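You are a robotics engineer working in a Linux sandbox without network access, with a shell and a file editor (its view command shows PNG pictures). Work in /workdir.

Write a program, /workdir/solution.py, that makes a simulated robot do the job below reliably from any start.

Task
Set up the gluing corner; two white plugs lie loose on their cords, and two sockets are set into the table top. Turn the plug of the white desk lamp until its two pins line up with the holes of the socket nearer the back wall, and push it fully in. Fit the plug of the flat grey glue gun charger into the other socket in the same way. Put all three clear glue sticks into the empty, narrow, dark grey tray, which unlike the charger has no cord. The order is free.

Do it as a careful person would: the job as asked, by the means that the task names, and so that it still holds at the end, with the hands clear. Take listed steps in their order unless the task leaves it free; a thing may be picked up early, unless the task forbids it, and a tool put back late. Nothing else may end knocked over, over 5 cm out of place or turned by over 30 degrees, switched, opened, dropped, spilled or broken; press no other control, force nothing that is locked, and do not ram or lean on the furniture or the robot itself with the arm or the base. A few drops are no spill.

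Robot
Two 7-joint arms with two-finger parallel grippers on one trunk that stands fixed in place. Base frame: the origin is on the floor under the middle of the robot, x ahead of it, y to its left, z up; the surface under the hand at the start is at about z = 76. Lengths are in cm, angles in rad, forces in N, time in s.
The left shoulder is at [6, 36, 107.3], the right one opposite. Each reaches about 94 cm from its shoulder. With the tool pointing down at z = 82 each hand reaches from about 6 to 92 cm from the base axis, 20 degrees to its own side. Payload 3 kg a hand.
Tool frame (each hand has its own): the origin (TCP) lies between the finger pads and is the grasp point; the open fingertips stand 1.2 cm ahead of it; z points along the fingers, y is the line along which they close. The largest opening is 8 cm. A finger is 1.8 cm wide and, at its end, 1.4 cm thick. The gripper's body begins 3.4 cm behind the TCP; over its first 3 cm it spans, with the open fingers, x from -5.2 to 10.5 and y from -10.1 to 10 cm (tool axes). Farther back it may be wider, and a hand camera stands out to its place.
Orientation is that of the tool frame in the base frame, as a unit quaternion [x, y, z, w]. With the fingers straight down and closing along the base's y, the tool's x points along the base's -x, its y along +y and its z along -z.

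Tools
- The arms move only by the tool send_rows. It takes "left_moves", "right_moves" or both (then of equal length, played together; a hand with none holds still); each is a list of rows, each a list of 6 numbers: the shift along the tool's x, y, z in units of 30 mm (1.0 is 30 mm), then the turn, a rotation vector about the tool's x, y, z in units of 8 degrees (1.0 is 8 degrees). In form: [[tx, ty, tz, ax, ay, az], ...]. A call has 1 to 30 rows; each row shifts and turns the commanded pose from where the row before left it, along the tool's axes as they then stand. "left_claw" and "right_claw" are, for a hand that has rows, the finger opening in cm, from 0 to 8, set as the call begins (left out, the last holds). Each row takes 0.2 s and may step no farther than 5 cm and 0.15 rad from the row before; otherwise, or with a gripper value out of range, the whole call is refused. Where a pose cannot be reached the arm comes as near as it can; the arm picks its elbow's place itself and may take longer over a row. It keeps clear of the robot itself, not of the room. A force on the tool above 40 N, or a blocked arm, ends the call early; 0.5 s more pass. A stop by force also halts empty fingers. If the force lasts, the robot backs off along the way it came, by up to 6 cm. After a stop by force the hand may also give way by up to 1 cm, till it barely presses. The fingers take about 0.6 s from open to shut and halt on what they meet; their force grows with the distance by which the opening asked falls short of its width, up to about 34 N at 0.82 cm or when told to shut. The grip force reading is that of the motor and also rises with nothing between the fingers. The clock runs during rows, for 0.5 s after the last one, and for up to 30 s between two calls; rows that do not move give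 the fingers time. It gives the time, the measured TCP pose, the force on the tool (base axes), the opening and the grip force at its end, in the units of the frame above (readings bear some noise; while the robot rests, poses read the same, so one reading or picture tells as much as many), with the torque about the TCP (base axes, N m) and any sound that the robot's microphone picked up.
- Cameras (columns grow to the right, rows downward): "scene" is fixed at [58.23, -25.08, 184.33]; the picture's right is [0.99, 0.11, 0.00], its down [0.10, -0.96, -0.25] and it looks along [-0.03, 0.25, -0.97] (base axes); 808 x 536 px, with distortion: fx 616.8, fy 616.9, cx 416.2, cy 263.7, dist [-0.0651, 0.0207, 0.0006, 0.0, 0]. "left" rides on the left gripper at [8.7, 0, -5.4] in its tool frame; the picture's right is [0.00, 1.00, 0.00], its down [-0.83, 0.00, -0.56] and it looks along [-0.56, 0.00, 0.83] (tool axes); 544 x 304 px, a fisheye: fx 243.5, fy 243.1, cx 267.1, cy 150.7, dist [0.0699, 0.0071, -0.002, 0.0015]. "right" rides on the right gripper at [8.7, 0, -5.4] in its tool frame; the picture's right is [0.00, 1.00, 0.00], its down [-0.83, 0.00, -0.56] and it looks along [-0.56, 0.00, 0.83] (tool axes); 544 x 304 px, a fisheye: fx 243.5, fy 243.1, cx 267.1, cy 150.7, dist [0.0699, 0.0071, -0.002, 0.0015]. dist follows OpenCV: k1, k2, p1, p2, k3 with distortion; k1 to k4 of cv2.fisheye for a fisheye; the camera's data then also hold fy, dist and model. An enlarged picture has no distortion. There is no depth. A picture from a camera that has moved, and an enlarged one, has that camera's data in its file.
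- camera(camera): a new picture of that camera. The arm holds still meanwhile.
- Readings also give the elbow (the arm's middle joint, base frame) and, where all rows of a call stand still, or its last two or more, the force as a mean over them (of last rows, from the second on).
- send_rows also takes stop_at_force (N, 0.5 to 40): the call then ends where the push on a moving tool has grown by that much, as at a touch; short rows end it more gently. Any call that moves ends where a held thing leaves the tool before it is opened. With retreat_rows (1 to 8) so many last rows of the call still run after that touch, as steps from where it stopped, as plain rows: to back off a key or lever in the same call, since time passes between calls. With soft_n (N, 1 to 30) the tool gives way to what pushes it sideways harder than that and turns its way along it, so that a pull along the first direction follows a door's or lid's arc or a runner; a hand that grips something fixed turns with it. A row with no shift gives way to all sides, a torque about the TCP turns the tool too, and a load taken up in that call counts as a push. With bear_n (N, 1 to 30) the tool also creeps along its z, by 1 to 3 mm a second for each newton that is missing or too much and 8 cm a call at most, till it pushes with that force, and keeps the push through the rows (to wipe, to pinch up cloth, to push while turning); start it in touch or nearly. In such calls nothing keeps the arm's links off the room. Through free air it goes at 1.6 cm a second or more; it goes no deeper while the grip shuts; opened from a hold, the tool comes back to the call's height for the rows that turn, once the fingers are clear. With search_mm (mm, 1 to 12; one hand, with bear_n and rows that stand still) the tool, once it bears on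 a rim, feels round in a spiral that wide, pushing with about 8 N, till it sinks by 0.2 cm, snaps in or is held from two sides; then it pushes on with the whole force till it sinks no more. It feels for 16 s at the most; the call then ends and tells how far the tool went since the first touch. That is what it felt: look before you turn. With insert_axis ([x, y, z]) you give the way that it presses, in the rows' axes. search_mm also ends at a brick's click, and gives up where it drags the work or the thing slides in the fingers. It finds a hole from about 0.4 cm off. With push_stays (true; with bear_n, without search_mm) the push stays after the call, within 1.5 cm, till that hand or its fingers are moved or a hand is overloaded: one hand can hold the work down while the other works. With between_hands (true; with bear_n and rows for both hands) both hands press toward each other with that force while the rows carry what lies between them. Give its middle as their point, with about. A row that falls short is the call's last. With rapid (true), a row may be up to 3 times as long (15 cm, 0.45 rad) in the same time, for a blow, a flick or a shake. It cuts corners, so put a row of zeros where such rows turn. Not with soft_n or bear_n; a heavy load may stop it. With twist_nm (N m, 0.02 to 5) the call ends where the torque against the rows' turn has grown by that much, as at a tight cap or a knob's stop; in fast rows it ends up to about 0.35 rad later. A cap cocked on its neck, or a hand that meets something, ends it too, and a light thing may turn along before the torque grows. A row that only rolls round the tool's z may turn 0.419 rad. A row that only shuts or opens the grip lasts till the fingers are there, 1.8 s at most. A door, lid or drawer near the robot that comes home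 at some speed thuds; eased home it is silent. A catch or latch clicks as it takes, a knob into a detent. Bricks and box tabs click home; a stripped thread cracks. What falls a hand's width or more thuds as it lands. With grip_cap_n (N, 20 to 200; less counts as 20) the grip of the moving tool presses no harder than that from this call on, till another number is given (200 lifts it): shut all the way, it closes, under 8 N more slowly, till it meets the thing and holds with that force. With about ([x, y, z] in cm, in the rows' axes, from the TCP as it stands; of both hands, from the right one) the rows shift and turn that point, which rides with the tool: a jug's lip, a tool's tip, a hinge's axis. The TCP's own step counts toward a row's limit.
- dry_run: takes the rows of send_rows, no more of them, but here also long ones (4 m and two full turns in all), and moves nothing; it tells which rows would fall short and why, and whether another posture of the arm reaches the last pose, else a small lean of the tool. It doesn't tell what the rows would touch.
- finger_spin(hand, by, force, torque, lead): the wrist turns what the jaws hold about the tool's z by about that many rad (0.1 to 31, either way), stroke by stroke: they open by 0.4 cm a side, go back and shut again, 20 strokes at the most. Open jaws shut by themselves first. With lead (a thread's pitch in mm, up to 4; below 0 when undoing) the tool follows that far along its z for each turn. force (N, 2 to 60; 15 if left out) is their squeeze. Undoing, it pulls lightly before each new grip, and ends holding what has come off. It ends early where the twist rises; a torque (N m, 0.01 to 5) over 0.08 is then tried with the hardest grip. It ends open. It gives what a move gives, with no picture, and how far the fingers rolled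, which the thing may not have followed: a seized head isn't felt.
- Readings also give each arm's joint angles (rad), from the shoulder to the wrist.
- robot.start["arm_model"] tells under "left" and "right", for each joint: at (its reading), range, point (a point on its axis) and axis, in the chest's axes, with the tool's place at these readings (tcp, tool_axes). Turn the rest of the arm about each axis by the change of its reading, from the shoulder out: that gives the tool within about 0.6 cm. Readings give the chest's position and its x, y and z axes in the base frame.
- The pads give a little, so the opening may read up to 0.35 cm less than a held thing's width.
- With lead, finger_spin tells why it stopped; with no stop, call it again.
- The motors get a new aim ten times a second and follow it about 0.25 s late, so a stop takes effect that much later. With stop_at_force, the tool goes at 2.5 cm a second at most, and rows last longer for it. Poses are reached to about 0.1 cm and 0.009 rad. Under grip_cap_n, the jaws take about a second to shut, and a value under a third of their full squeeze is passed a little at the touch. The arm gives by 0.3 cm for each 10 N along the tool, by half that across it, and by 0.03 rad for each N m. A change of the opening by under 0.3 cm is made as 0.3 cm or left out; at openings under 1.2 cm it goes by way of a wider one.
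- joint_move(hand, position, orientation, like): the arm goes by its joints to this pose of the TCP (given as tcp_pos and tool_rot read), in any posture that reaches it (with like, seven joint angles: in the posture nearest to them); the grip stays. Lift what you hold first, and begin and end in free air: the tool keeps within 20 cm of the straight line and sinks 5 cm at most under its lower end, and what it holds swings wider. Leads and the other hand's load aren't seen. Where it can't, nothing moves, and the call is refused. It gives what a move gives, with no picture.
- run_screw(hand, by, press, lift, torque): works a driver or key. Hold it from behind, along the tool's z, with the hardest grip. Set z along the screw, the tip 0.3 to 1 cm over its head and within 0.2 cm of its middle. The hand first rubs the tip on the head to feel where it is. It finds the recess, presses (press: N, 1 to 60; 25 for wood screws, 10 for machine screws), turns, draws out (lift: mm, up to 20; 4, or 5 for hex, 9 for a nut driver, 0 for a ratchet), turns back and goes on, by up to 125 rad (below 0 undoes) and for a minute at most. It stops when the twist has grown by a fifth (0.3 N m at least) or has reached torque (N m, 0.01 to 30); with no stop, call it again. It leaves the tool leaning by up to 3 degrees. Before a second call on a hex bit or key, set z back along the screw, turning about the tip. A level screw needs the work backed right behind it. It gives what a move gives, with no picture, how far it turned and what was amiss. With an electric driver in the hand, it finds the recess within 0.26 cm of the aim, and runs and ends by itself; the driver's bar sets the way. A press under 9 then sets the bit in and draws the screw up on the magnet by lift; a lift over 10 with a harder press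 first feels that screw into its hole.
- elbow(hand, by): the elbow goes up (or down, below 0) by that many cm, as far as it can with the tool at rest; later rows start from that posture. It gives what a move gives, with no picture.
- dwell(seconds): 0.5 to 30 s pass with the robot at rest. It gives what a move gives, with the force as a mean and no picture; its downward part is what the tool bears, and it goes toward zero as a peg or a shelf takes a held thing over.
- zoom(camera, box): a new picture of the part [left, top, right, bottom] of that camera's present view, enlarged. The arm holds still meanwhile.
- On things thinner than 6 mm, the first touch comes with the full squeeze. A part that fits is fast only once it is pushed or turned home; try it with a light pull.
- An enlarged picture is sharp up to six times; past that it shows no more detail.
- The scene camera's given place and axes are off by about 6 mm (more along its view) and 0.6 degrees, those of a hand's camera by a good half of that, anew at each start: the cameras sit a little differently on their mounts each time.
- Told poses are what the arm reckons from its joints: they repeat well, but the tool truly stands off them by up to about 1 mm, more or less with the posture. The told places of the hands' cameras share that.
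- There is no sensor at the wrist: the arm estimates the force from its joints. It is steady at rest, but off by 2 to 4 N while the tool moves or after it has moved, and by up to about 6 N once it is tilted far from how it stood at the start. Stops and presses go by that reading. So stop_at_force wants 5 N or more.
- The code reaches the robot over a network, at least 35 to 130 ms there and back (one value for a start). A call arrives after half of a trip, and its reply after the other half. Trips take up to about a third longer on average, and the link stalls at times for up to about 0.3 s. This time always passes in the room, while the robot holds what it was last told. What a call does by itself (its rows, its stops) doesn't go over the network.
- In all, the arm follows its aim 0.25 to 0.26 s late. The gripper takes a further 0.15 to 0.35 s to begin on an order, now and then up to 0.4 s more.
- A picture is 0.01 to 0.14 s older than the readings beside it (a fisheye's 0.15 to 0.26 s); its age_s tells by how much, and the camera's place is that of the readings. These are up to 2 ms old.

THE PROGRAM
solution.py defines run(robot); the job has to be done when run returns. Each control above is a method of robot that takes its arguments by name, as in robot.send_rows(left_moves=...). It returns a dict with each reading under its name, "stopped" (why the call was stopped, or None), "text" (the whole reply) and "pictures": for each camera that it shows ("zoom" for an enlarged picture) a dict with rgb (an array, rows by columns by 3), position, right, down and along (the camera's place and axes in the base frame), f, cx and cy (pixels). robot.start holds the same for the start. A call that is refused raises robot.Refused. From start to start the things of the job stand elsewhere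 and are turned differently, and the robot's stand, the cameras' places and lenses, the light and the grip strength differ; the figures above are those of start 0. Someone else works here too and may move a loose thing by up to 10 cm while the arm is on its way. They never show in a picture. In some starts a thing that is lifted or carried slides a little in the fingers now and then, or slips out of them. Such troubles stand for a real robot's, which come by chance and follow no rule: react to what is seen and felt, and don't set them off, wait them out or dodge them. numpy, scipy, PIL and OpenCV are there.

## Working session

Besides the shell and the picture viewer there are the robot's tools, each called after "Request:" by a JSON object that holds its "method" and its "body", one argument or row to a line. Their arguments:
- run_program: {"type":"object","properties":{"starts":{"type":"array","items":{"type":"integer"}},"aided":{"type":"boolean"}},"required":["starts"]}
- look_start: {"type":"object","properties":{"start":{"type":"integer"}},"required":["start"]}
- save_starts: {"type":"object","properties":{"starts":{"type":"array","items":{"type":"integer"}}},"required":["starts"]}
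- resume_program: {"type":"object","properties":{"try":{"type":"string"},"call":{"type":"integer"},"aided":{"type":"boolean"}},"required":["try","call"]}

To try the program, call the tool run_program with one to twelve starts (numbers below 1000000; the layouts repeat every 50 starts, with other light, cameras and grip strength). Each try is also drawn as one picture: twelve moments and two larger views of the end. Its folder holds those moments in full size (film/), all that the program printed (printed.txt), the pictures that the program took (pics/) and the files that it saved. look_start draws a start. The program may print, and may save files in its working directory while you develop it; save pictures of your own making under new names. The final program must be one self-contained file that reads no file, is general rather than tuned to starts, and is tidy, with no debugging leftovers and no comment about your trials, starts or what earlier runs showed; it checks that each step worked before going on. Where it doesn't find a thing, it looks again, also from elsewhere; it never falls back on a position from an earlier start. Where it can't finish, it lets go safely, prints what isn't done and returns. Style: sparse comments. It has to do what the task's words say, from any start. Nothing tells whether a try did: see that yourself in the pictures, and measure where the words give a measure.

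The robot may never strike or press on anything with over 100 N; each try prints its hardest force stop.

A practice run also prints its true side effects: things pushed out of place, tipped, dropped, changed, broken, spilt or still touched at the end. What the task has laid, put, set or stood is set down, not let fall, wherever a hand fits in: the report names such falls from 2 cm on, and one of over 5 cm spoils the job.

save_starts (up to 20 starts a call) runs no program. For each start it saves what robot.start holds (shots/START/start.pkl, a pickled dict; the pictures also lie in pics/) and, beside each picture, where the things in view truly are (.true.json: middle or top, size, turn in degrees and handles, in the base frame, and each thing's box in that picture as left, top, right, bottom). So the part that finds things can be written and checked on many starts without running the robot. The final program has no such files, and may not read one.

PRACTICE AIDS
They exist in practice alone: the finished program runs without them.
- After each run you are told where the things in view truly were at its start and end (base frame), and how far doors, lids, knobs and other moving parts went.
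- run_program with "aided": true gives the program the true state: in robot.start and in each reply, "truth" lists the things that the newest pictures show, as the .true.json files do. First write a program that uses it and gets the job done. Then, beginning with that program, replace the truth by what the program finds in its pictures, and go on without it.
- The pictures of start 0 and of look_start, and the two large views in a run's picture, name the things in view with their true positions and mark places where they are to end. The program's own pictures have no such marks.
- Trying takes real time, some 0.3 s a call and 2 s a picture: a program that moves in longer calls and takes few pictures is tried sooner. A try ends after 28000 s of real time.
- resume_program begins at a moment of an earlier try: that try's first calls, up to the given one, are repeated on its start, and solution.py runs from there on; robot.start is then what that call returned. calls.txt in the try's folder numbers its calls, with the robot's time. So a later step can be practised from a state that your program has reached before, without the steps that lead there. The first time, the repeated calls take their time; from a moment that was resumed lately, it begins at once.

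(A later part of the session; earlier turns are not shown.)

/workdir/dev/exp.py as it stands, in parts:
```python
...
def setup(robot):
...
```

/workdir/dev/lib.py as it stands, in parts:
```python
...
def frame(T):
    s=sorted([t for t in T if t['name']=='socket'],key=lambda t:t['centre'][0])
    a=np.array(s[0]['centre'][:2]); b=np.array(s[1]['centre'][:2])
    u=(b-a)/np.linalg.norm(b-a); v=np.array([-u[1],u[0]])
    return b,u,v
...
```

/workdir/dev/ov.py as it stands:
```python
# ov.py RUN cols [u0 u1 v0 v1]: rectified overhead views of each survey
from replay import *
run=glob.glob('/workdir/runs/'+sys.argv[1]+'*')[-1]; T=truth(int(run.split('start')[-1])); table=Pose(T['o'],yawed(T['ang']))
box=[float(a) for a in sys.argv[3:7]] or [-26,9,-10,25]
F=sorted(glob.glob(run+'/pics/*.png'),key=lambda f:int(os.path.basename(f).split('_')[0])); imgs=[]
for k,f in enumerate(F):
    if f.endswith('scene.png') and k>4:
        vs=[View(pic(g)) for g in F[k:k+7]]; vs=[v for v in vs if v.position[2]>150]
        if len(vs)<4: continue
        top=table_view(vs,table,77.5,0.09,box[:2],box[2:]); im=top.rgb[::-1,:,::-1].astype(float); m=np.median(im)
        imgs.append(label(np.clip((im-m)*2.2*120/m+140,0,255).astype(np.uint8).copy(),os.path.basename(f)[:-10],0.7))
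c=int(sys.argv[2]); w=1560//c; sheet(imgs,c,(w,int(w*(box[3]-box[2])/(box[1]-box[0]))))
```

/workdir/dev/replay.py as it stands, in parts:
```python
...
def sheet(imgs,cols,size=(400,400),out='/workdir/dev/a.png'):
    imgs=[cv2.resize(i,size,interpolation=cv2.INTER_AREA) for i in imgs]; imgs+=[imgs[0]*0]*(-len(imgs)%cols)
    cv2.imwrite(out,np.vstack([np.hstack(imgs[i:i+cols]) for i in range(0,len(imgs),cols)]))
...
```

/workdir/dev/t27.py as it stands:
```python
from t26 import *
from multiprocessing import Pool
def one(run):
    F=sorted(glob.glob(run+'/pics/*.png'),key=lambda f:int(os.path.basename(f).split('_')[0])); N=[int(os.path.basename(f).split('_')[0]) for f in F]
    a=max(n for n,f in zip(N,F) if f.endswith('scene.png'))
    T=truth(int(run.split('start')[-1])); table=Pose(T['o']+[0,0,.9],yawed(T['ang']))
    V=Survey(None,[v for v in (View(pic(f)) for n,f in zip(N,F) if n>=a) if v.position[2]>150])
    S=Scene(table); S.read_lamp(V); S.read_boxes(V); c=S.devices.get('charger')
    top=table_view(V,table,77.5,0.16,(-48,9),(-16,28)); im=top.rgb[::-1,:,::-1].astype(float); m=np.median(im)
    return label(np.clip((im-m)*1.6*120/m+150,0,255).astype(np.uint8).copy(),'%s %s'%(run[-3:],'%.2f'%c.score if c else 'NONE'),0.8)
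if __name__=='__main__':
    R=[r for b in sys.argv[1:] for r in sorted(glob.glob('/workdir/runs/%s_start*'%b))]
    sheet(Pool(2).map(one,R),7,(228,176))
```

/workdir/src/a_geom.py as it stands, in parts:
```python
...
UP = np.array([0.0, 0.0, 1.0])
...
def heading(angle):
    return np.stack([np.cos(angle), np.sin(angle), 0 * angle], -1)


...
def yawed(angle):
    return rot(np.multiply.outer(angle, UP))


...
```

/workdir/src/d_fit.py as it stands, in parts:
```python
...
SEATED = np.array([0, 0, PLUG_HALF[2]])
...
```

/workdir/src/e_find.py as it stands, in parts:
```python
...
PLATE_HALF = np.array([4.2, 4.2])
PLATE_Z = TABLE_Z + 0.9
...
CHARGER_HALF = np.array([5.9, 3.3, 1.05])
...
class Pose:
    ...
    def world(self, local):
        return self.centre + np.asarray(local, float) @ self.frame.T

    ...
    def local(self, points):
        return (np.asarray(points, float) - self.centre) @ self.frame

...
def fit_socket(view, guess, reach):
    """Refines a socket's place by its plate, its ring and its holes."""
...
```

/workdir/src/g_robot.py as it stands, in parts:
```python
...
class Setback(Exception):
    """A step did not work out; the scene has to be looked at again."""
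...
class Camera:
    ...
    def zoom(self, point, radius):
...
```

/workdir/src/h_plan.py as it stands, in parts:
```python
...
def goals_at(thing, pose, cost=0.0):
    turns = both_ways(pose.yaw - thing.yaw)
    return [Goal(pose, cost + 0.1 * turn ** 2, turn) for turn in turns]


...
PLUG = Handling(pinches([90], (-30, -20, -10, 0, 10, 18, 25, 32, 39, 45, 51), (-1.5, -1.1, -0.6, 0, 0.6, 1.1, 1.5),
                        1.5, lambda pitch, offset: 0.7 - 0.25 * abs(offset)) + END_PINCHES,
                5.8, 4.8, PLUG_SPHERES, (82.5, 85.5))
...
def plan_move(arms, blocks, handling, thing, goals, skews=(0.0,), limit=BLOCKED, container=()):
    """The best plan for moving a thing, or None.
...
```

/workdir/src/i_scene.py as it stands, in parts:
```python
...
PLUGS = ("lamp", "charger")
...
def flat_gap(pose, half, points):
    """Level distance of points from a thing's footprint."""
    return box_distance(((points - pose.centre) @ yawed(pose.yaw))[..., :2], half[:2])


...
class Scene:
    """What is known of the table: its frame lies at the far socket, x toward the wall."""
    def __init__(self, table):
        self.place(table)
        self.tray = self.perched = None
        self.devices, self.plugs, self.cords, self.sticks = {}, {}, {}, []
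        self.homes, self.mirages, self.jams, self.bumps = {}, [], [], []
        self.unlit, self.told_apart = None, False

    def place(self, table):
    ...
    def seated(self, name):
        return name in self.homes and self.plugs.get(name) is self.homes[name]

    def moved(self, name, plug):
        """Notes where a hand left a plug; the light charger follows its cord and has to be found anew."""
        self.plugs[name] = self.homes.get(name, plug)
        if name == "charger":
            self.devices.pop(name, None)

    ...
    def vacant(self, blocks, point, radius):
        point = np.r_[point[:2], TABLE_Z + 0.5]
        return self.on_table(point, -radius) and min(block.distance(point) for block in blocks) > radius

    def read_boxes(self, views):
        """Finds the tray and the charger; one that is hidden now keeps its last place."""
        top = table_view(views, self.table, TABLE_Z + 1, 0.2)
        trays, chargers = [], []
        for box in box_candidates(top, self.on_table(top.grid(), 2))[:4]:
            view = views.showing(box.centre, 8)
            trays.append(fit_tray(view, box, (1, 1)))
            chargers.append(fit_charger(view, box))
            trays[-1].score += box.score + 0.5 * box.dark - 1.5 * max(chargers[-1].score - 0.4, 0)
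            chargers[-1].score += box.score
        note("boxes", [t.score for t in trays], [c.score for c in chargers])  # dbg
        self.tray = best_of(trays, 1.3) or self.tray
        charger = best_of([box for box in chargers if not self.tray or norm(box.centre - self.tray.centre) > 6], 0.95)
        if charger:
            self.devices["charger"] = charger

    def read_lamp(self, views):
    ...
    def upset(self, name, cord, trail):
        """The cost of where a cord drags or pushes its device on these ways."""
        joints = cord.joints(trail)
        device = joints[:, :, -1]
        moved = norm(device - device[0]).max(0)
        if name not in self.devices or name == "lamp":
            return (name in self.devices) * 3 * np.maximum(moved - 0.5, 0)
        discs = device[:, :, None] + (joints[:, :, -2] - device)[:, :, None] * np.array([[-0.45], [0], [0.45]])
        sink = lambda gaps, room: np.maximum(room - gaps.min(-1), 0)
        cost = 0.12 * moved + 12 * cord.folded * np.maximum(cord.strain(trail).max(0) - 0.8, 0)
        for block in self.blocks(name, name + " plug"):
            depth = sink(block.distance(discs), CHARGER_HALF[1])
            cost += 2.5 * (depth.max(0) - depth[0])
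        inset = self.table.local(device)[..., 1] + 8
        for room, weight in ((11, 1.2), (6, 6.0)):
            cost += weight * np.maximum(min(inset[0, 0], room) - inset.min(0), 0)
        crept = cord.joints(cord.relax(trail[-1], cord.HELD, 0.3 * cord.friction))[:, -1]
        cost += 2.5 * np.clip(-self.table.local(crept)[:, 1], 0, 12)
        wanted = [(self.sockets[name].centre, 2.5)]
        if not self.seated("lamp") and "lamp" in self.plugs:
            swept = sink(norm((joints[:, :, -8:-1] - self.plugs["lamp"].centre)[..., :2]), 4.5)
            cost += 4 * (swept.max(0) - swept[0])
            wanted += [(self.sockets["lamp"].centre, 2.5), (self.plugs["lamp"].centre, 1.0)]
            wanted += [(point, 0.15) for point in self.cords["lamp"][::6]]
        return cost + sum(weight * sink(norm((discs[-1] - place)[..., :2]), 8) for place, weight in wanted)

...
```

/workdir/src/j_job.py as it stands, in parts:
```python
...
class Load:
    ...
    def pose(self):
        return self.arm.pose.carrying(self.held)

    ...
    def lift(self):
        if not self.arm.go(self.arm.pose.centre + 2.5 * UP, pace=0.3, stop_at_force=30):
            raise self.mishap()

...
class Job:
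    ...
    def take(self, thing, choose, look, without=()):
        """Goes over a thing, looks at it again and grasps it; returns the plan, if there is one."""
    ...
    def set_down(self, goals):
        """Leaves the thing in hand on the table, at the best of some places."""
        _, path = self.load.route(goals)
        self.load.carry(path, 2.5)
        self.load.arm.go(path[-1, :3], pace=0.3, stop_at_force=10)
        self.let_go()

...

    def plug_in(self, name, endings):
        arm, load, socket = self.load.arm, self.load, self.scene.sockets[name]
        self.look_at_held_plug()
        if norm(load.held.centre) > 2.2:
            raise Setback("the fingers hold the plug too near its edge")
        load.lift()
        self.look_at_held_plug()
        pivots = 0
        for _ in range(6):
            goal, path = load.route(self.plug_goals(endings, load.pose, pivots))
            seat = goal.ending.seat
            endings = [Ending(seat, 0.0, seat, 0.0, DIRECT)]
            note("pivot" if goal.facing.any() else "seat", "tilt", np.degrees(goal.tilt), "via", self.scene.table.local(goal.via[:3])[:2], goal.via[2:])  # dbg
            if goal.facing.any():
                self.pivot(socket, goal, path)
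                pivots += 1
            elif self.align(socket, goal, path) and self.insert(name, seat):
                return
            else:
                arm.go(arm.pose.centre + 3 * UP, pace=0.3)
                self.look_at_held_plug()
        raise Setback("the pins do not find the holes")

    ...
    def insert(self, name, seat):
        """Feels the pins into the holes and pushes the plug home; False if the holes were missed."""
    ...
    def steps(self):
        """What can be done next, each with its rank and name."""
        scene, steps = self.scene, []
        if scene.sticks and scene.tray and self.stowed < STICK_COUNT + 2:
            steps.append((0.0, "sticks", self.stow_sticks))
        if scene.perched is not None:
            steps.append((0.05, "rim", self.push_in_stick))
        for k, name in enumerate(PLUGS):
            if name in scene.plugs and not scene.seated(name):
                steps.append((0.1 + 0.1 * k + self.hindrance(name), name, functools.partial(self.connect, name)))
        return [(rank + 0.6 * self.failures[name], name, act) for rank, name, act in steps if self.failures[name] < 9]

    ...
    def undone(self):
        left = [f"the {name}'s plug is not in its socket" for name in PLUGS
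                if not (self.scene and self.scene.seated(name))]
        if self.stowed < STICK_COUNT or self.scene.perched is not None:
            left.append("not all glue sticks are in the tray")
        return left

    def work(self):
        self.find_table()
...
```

```bash
cd /workdir && python3 - <<'E'
import sys; sys.path.insert(0,'dev'); from ed import *
sub(I,'''        inset = self.table.local(device)[..., 1] + 8
''','''        for socket in self.sockets.values():
            butted = sink(flat_gap(socket, PLATE_HALF, discs[:, :, :1]), CHARGER_HALF[1])
            cost += 8 * (butted.max(0) - butted[0])
        inset = self.table.local(device)[..., 1] + 8
''')
E
cd dev; OMP_NUM_THREADS=1 python3 -W ignore t26.py; grep -n camera ../runs/090_start735/calls.txt; cp a.png /tmp/p.png;  OMP_NUM_THREADS=1 timeout 120 python3 - <<'E'
from t27 import *
sheet([one(glob.glob('/workdir/runs/'+r)[0]) for r in ('021_start335','054_start635','079_start685','061_start609','075_start659','079_start659')],3,(400,308))
E
```

```text
folded True wound 151.04875600461077 18.5
0.0 turn 146 [-51.5   0. ] [2. 0. 0.]
3.6 turn -213 [-35.5   27.71] [-1.  0.  0.]
3.9 turn -213 [-35.5   27.71] [0. 0. 0.]
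4.9 turn 146 [-51.5   0. ] [0. 0. 0.]
10.3 turn -33 [-51.5   0. ] [2. 0. 0.]
17.6 turn 326 [-51.5   0. ] [0. 0. 0.]
28.6 turn 146 [nan nan] [0. 0. 0.]
1:1 0.1 s camera
7:7 5.2 s camera
10:10 11.0 s camera
71:71 126.4 s camera
123:123 224.2 s camera
161:161 305.2 s cameraTraceback (most recent call last):
  File "<stdin>", line 2, in <module>
  File "/workdir/dev/t27.py", line 5, in one
    a=max(n for n,f in zip(N,F) if f.endswith('scene.png'))
ValueError: max() iterable argument is empty
```

View /tmp/p.png

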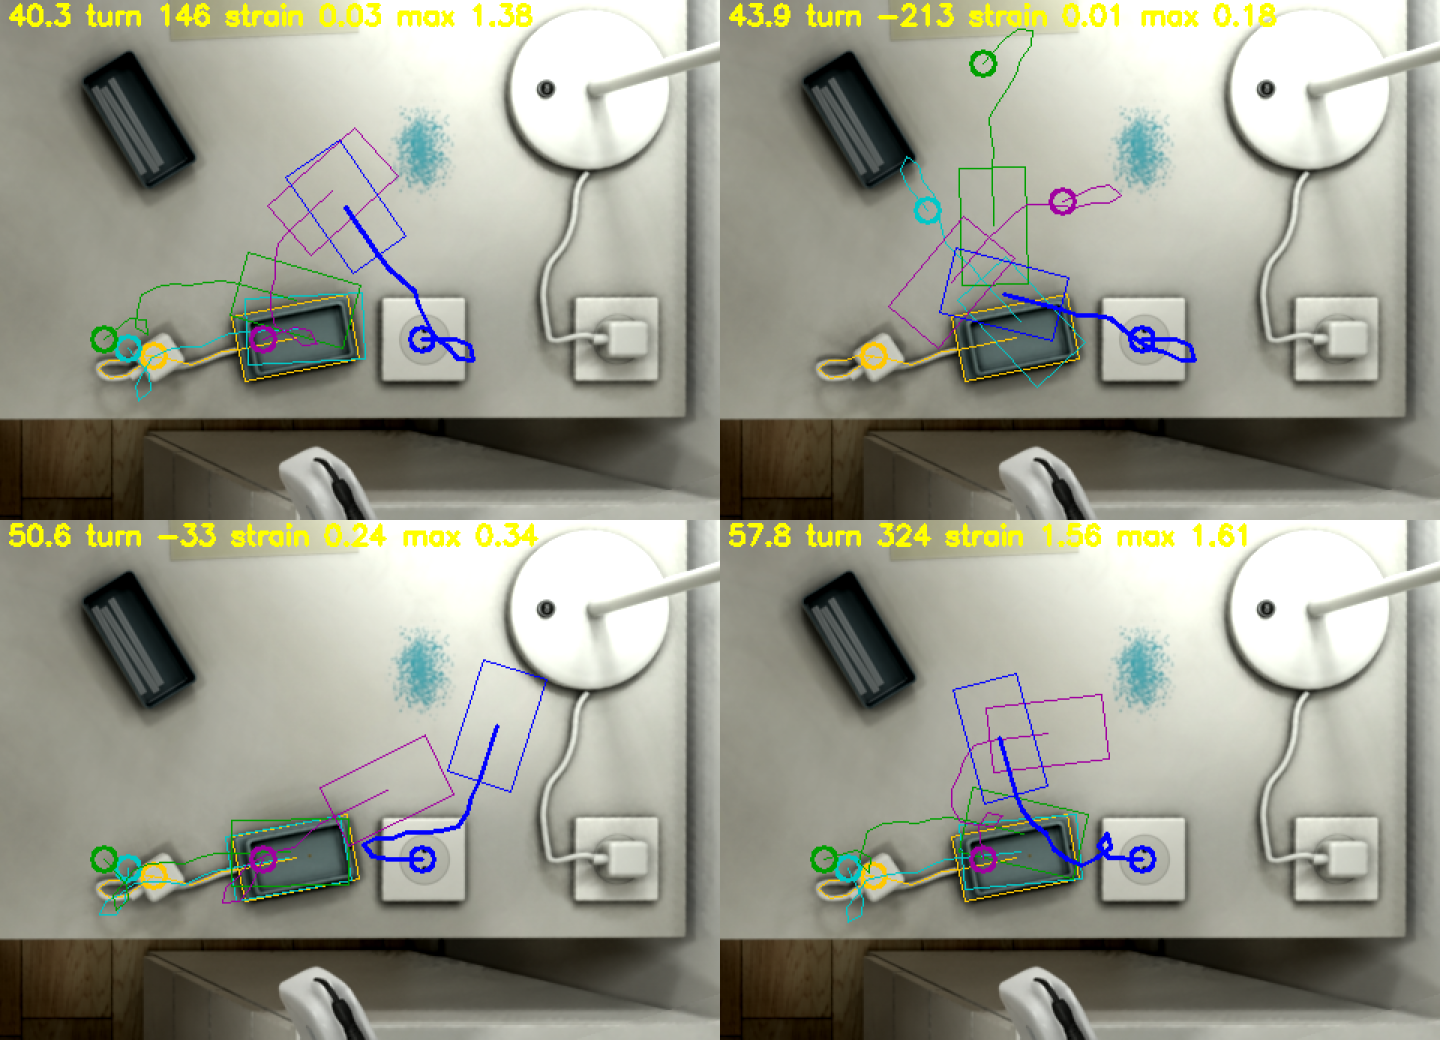

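View /workdir/dev/a.png

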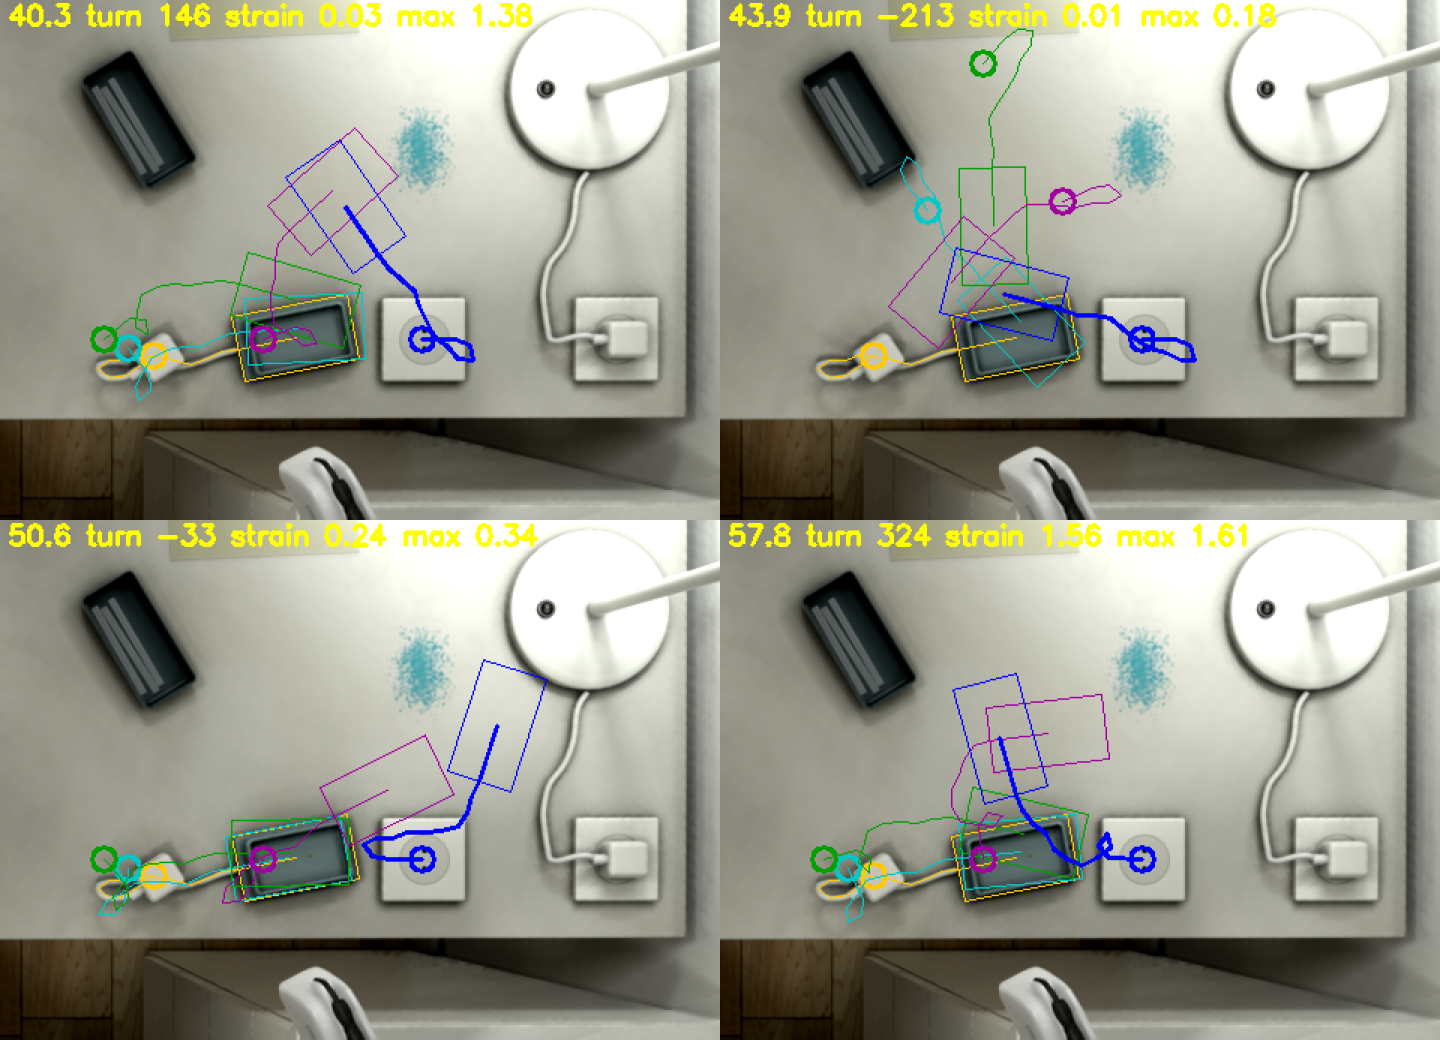

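```bash
cd /workdir/dev; ls ../runs/054_start635/pics | wc -l; ls ../runs/021_start335; OMP_NUM_THREADS=1 timeout 200 python3 - <<'E'
from t27 import *
ims=[]
for r in ('021_start335','054_start635','079_start685','061_start609','075_start659','079_start659','075_start695'):
    try: ims.append(one(glob.glob('/workdir/runs/'+r)[0]))
    except Exception as e: print(r,e)
sheet(ims,3,(400,308))
E
```

```text
136
calls.txt
dump.pkl
film.png
keys.json
log.txt
printed.txt
solution.py
021_start335 max() iterable argument is empty
```

View /workdir/dev/a.png

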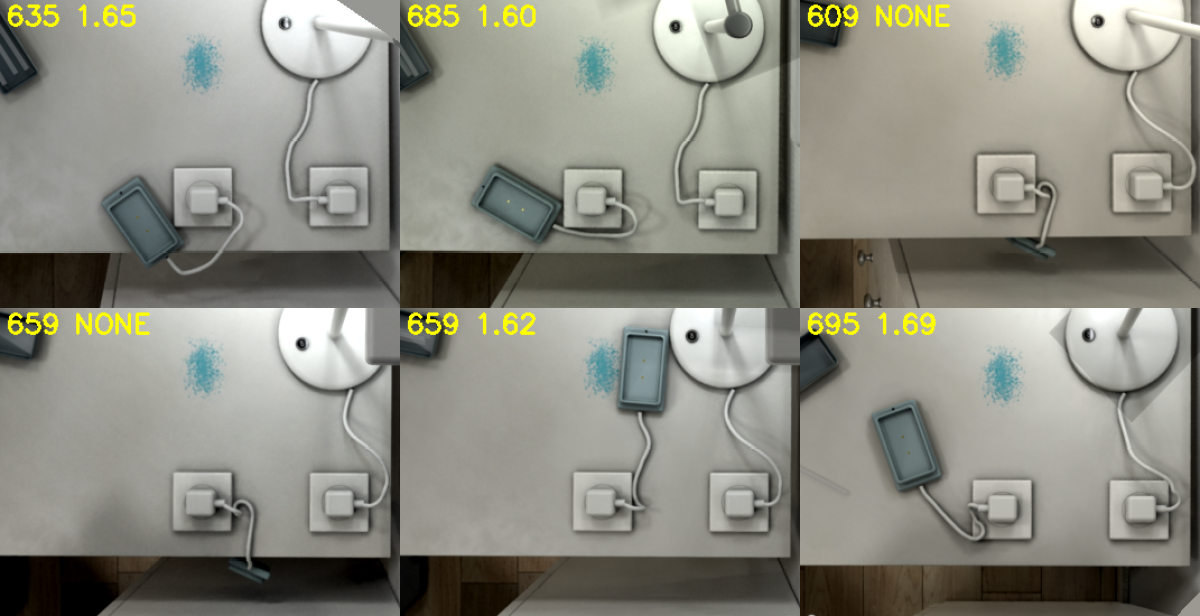

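```bash
cd /workdir && python3 - <<'E'
import sys; sys.path.insert(0,'dev'); from ed import *
sub(I,'''        self.unlit, self.told_apart = None, False
''','''        self.unlit, self.told_apart, self.charger_seen = None, False, False
''')
sub(I,'''            self.devices["charger"] = charger
''','''            self.devices["charger"], self.charger_seen = charger, True
''')
sub(I,'''    def moved(self, name, plug):
''','''    def charger_tipped(self):
        return self.charger_seen and "charger" not in self.devices

    def moved(self, name, plug):
''')
sub(J,'''    def plug_in(self, name, endings):
''','''    def right_charger(self):
        """Unplugs a charger that its stiff cord has tipped, and draws it out over the table, where it lies down."""
        scene, own = self.scene, ("charger plug",)
        seat, blocks = scene.homes["charger"], scene.blocks(*own)
        poses = [Pose(seat.centre + far * heading(way) + UP, yawed(way - np.pi / 2))
                 for far in (24, 29, 34) for way in scene.table.yaw + np.radians([90, 105, 120, 135])]
        goals = [goal for pose in poses if scene.vacant(blocks, pose.centre, 5.0)
                 for goal in goals_at(seat, pose, 0.3 * (34 - scene.table.local(pose.centre)[1]))]
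        self.failures["tipped"] += 4.5
        plan = goals and self.take(seat, lambda plug: plan_move(self.rig.arms[:1], blocks, PLUG, plug, goals),
                                   self.look_at_plug, own)
        if not plan:
            raise Setback("there is no room to draw the charger out")
        load = self.load
        del scene.homes["charger"]
        load.lift()
        self.set_down([plan.goal])
        scene.moved("charger", load.left_at)

    def plug_in(self, name, endings):
''')
sub(J,'''        for k, name in enumerate(PLUGS):
            if name in scene.plugs and not''','''        if scene.seated("charger") and scene.charger_tipped():
            steps.append((0.05, "tipped", self.right_charger))
        for k, name in enumerate(PLUGS):
            if name in scene.plugs and not''')
sub(J,'''            left.append("not all glue sticks are in the tray")
''','''            left.append("not all glue sticks are in the tray")
        if self.scene and self.scene.charger_tipped():
            left.append("the charger does not lie flat on the table")
''')
E
sed -n '/def vacant/,/def read_boxes/p' src/i_scene.py; sed -n '/def plugs_in/,/def tracer/p' src/i_scene.py
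cat > dev/e23h.py <<'E'
def resume(robot,o,ang,homes):
    def ft(J):
        c=J.rig.overhead; g=Pose([*o,PLATE_Z],yawed(np.radians(ang))); J.scene=Scene(g)
        g=fit_socket(c.zoom(g.centre,8),g,3.0); c.shift=c.wide.axes@(J.scene.table.centre-g.centre)
    Job.find_table=ft
    J=setup(robot); S=J.scene
    for n,q in homes.items():
        s=S.sockets[n]; S.homes[n]=S.plugs[n]=Pose(s.world(SEATED),s.frame@yawed(q*np.pi/2),1.0)
    S.told_apart=S.charger_seen=True
    J.find_table=J.measure_sockets=Scene.read_sticks=Scene.read_rim=lambda *a,**k:None
    return J,S
E
cat dev/e23h.py > dev/e23.py; cat >> dev/e23.py <<'E'
def run(robot):
    J,S=resume(robot,(81.9,-47.0),-41.4,{"lamp":-1,"charger":1})
    J.work(); print(J.undone())
E
python3 dev/exp.py dev/e23.py
```

```text
    def vacant(self, blocks, point, radius):
        point = np.r_[point[:2], TABLE_Z + 0.5]
        return self.on_table(point, -radius) and min(block.distance(point) for block in blocks) > radius

    def read_boxes(self, views):
    def plugs_in(self, views):
        """What looks like a plug in these pictures; a seated one is given its seat's pose."""
        for name, socket in self.sockets.items():
            if name in self.homes and views[0].shows(socket.centre, 20):
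                if fit_plugged(views.showing(socket.centre, 5), socket).score < 0.22:
                    del self.homes[name]
        found = list(self.homes.values())
        found += [plug for plug in self.plugs.values() if plug not in found and not views[0].shows(plug.centre)]
        top, fits = table_view(views, self.table, TABLE_Z + 3.3, 0.12, (-62, 9), (-14, 38)), []
        guesses = plug_candidates(top, self.on_table(top.grid(), 3))
        for guess in guesses + [Pose(plug.centre, plug.frame, 0.55) for plug in self.plugs.values()]:
            if apart(guess, found + [plug for plug in fits if plug.score > 0.75]):
                plug = fit_plug(views.showing(guess.centre, 4), guess.centre, 0.8, self)
                if plug.score > 0.25:
                    fits.append(Pose(plug.centre, plug.frame, plug.score + 0.5 * guess.score - 0.15 * self.doubt(plug)))
        for plug in sorted(fits, key=lambda plug: -plug.score):
            if apart(plug, found) and (len(found) < 2 or plug.score > found[1].score - 0.15):
                found.append(plug)
        return found

    def tracer(self, views, plugs, taken=()):
```

Request:
{"method": "resume_program", "body": {
  "try": "090_start735",
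  "call": 160
}}

```text
start 735: the program ran to its end; ended at 458 s after 73 calls; force stops 0; side effects: gun dock tipped; picture: runs/091_start735/film.png
truly, at the start (base frame, cm): glue gun charger plug middle [45.9, -17.4, 78.1], turned -97.0 degrees; socket middle [67.3, -34.1, 75.8], turned -131.0 degrees; craft lamp plug middle [89.8, -38.8, 78.1], turned -53.0 degrees; socket middle [81.9, -47.0, 75.8], turned -131.0 degrees; hot glue stick middle [67.1, 33.0, 76.3], turned -11.0 degrees; glue stick tray top [60.0, 1.6, 76.2], turned 80.0 degrees; hot glue stick middle [33.6, -9.0, 76.3], turned 11.0 degrees; hot glue stick middle [47.2, 18.5, 76.3], turned -81.0 degrees; glue gun charger cord middle [45.1, -18.0, 77.4]; glue gun charger middle [57.8, -25.5, 77.0], turned 150.0 degrees; glue stick tray middle [60.0, 1.6, 76.9], turned 80.0 degrees; polishing cloth middle [41.6, -59.7, 88.3], its own corners [[40.6, -41.4, 88.3], [23.8, -59.9, 88.3], [42.3, -77.1, 88.3], [59.1, -58.6, 88.4]], 100% lying open; spray paint button middle [65.6, -63.3, 104.4], slid to -0.0 (shut 0.0, open 0.2); silicone glue mat middle [83.1, 8.6, 76.1], turned -129.0 degrees; silver spray paint middle [65.6, -63.3, 95.8], turned -131.0 degrees; glue gun switch middle [84.2, 41.1, 89.1], slid to 0.0 (shut 0.0, open 0.7)
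truly, at the end (base frame, cm): glue gun charger plug middle [67.3, -34.1, 77.2], turned -131.0 degrees; socket middle [67.3, -34.1, 75.8], turned -131.0 degrees; craft lamp plug middle [81.9, -47.0, 77.2], turned -132.0 degrees; socket middle [81.9, -47.0, 75.8], turned -131.0 degrees; hot glue stick middle [59.1, 1.3, 76.6], turned -99.0 degrees; glue stick tray top [60.2, 1.5, 76.2], turned 80.0 degrees; hot glue stick middle [58.2, 2.0, 76.6], turned 78.0 degrees; hot glue stick middle [60.1, 1.5, 76.6], turned -101.0 degrees; polishing cloth middle [41.6, -59.7, 88.3], its own corners [[40.6, -41.4, 88.3], [23.8, -59.9, 88.3], [42.3, -77.1, 88.3], [59.1, -58.6, 88.4]], 100% lying open; spray bottle trigger middle [58.0, -70.4, 110.5], turned to -0.0 degrees (shut 0.0, open 20.0); spray paint button middle [65.6, -63.3, 104.4], slid to -0.0 (shut 0.0, open 0.2); spray bottle middle [55.6, -73.1, 101.5], turned -131.0 degrees; silver spray paint middle [65.6, -63.3, 95.8], turned -131.0 degrees; acrylic ice crystal middle [43.4, -87.1, 104.5], turned -167.0 degrees; thread spool middle [43.5, -87.1, 98.6], turned 29.0 degrees; second left findings cabinet drawer middle [45.7, -89.0, 105.5], slid to 0.0 (shut 0.0, open 12.5)
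truly, parts that move: spray paint button slides from 0 (shut) to 2 (open) mm: -0 at the start, -0 to -0 on the way, -0 at the end; glue gun switch slides from 0 (shut) to 7 (open) mm: 0 at the start, 0 to 0 on the way, 0 at the end; lamp key slides from 0 (shut) to 2 (open) mm: -0 at the start, -0 to -0 on the way, -0 at the end; spray bottle trigger turns from 0 (shut) to 20 (open) degrees: -0 at the start, -0 to -0 on the way, -0 at the end; second left findings cabinet drawer slides from 0 (shut) to 125 (open) mm: 0 at the start, 0 to 0 on the way, 0 at the end; glue gun trigger slides from 0 (shut) to 8 (open) mm: -0 at the start, -0 to -0 on the way, -0 at the end
[]
```

```bash
cd /workdir && cp dev/solution_final_090.py solution.py && ls runs | tail -5 && cat runs/091_start735/log.txt | tail -60; cd dev; python3 ov.py 091_start735 3 -52 9 -18 34
```

```text
090_start734
090_start735
090_start736
090_start737
091_start735
[8 0s] lamps (((-3.20 25.00 -0.90) 180 0.85) ((-29.40 -21.60 11.10) -20 0.43))
[9 0s] boxes (1.99 1.01 1.41 1.36) (1.09 0.63 0.67 0.65)
[9 0s] plugs (((0.00 0.00) 1.00 100.00 -7.20 21.50 0.00) ((-20.00 -0.00) 1.00 -12.20 100.00 21.50 0.00))
[9 0s] STEP tipped
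[9 0s] plan right 1.69 grasp [0.00 0.00 0.70] -30.00 skew 0.00 goal [-28.30 32.84 2.20] turn -75.00
[9 0s] travel right [67.27 -34.10 85.80] 0.43
[11 333s] calibrate right [-0.33 -0.11 0.34] [-0.09 -0.02 -0.27] 0.68
[12 333s] plug seen [-0.02 0.20 0.09] 0.42 0.00
[12 333s] plan right 1.26 grasp [0.00 0.00 0.70] -30.00 skew 0.00 goal [-28.30 32.84 2.20] turn -75.00
[16 343s]    text: heard: pop
[16 343s] carry cost 0.52 0.28 turn -75.54
[18 350s] let go 3.60
[29 358s] lamps (((-3.20 25.00 -0.90) 180 0.85) ((-33.00 -26.00 11.10) 29 0.41))
[30 358s] boxes (1.99 1.02 1.41 1.36) (1.10 0.97 0.68 0.65)
[31 358s] plugs (((0.00 0.00) 1.00 100.00 -38.40 21.50 13.50) ((-27.00 32.00) 0.73 -18.20 11.00 14.50 19.00) ((0.00 23.00) 0.60 -22.80 -75.10 8.00 6.50))
[31 358s] STEP charger
[31 358s] ending 45 35.73 31.71 [-19.50 25.00] [0.00 0.00 0.00]
[31 358s] ending -315 20.54 19.71 [-19.50 25.00] [0.00 0.00 0.00]
[31 358s] ending -135 44.10 5.49 [-19.50 25.00] [-1.00 0.00 0.00]
[31 358s] ending 225 74.16 9.77 [-19.50 25.00] [1.00 0.00 0.00]
[31 358s] plan right 6.39 grasp [0.00 0.00 0.70] 10.00 skew -22.00 goal [-19.50 -0.00 1.20] turn -134.55
[31 358s] travel right [82.80 -5.85 86.25] 0.52
[33 392s] plug seen [-0.05 0.13 -0.07] 0.51 38.41
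[33 392s] plan right 5.14 grasp [0.00 0.60 0.55] 0.00 skew -11.00 goal [-19.50 -0.00 1.20] turn -134.47
[36 401s] gap 3.64
[37 401s] held [0.32 -0.08 0.56] was [0.56 -0.03 0.52] [-0.41 1.37 -1.29] 0.45
[38 403s] gap 3.64
[39 403s] held [0.19 -0.08 0.53] was [0.32 -0.08 0.56] [-0.77 0.78 0.08] 0.45
[39 403s] carry cost 1.34 0.44 turn -124.54
[39 403s] seat tilt 0.00 via [-8.24 6.50] [0.00 0.00 0.00]
[42 412s] socket seen [0.03 -0.06 0.00] 0.55 0.57
[42 412s] gap 3.64
[43 412s] held [0.35 -0.03 0.59] was [0.19 -0.08 0.53] [-0.37 -1.38 -0.99] 0.44
[44 414s] gap 3.64
[45 414s] held [0.33 -0.04 0.57] was [0.35 -0.03 0.59] [0.44 0.34 0.21] 0.48
[49 420s] touch 0.84 [-2.39 -1.69 6.05]
[50 422s] push 79.40 [1.05 -0.57 7.86] False
[51 423s] push 79.29 [-1.80 -1.40 12.94] False
[52 425s] push 79.16 [-3.11 0.73 17.85] False
[53 426s]    text: heard: snap
[53 426s] push 78.73 [-2.64 -1.03 16.63] True
[54 427s] push 78.71 [-2.94 -2.19 23.60] True
[55 429s] eased 78.70 [4.55 -1.09 5.10]
[55 429s] gap 3.62
[56 429s] held [0.39 -0.07 0.55] was [0.33 -0.04 0.57] [0.12 0.97 0.76] 0.48
[56 429s] end 1.86 [4.55 -1.09 5.10] True
[56 429s] let go 3.62
[67 437s] lamps (((-3.20 25.00 -0.90) 180 0.85) ((-38.00 -34.40 11.10) 22 0.43))
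[68 437s] boxes (1.99 1.04 1.40 1.35) (1.09 1.00 0.67 0.66)
[68 437s] plugs (((0.00 0.00) 1.00 100.00 -72.90 21.50 12.00) ((-19.00 -0.00) 1.00 -27.70 100.00 20.00 19.00))
```

View /workdir/dev/a.png

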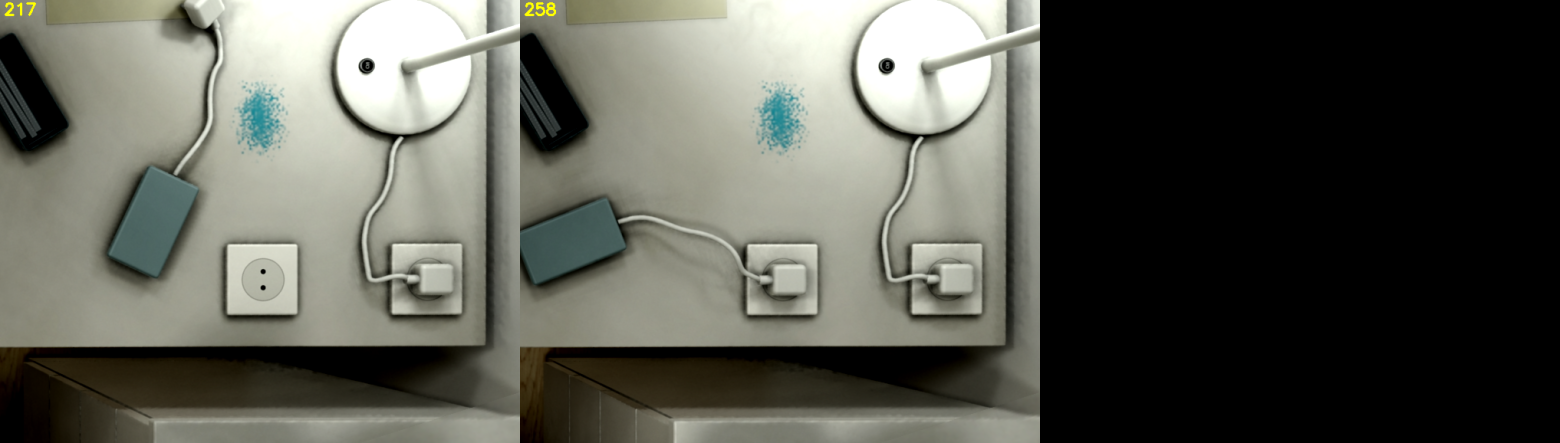

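```bash
cd /workdir && diff -r dev/src_bak_090 src; ls runs/091_start735 runs/091_start735/film; cat dev/e23.py; cat dev/e23h.py
```

```text
diff -r dev/src_bak_090/i_scene.py src/i_scene.py
68c68
<         self.unlit, self.told_apart = None, False
---
>         self.unlit, self.told_apart, self.charger_seen = None, False, False
76a77,79
>     def charger_tipped(self):
>         return self.charger_seen and "charger" not in self.devices
> 
156c159
<             self.devices["charger"] = charger
---
>             self.devices["charger"], self.charger_seen = charger, True
287a291,293
>         for socket in self.sockets.values():
>             butted = sink(flat_gap(socket, PLATE_HALF, discs[:, :, :1]), CHARGER_HALF[1])
>             cost += 8 * (butted.max(0) - butted[0])
diff -r dev/src_bak_090/j_job.py src/j_job.py
490a491,509
>     def right_charger(self):
>         """Unplugs a charger that its stiff cord has tipped, and draws it out over the table, where it lies down."""
>         scene, own = self.scene, ("charger plug",)
>         seat, blocks = scene.homes["charger"], scene.blocks(*own)
>         poses = [Pose(seat.centre + far * heading(way) + UP, yawed(way - np.pi / 2))
>                  for far in (24, 29, 34) for way in scene.table.yaw + np.radians([90, 105, 120, 135])]
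>         goals = [goal for pose in poses if scene.vacant(blocks, pose.centre, 5.0)
>                  for goal in goals_at(seat, pose, 0.3 * (34 - scene.table.local(pose.centre)[1]))]
>         self.failures["tipped"] += 4.5
>         plan = goals and self.take(seat, lambda plug: plan_move(self.rig.arms[:1], blocks, PLUG, plug, goals),
>                                    self.look_at_plug, own)
>         if not plan:
>             raise Setback("there is no room to draw the charger out")
>         load = self.load
>         del scene.homes["charger"]
>         load.lift()
>         self.set_down([plan.goal])
>         scene.moved("charger", load.left_at)
> 
760a780,781
>         if scene.seated("charger") and scene.charger_tipped():
>             steps.append((0.05, "tipped", self.right_charger))
778a800,801
>         if self.scene and self.scene.charger_tipped():
>             left.append("the charger does not lie flat on the table")
runs/091_start735:
calls.txt
dump.pkl
film
film.png
log.txt
pics
printed.txt
solution.py

runs/091_start735/film:
00_0s.png
01_40s.png
02_64s.png
03_85s.png
04_104s.png
05_154s.png
06_186s.png
07_251s.png
08_293s.png
09_333s.png
10_414s.png
11_458s.png
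def resume(robot,o,ang,homes):
    def ft(J):
        c=J.rig.overhead; g=Pose([*o,PLATE_Z],yawed(np.radians(ang))); J.scene=Scene(g)
        g=fit_socket(c.zoom(g.centre,8),g,3.0); c.shift=c.wide.axes@(J.scene.table.centre-g.centre)
    Job.find_table=ft
    J=setup(robot); S=J.scene
    for n,q in homes.items():
        s=S.sockets[n]; S.homes[n]=S.plugs[n]=Pose(s.world(SEATED),s.frame@yawed(q*np.pi/2),1.0)
    S.told_apart=S.charger_seen=True
    J.find_table=J.measure_sockets=Scene.read_sticks=Scene.read_rim=lambda *a,**k:None
    return J,S
def run(robot):
    J,S=resume(robot,(81.9,-47.0),-41.4,{"lamp":-1,"charger":1})
    J.work(); print(J.undone())
def resume(robot,o,ang,homes):
    def ft(J):
        c=J.rig.overhead; g=Pose([*o,PLATE_Z],yawed(np.radians(ang))); J.scene=Scene(g)
        g=fit_socket(c.zoom(g.centre,8),g,3.0); c.shift=c.wide.axes@(J.scene.table.centre-g.centre)
    Job.find_table=ft
    J=setup(robot); S=J.scene
    for n,q in homes.items():
        s=S.sockets[n]; S.homes[n]=S.plugs[n]=Pose(s.world(SEATED),s.frame@yawed(q*np.pi/2),1.0)
    S.told_apart=S.charger_seen=True
    J.find_table=J.measure_sockets=Scene.read_sticks=Scene.read_rim=lambda *a,**k:None
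    return J,S
```

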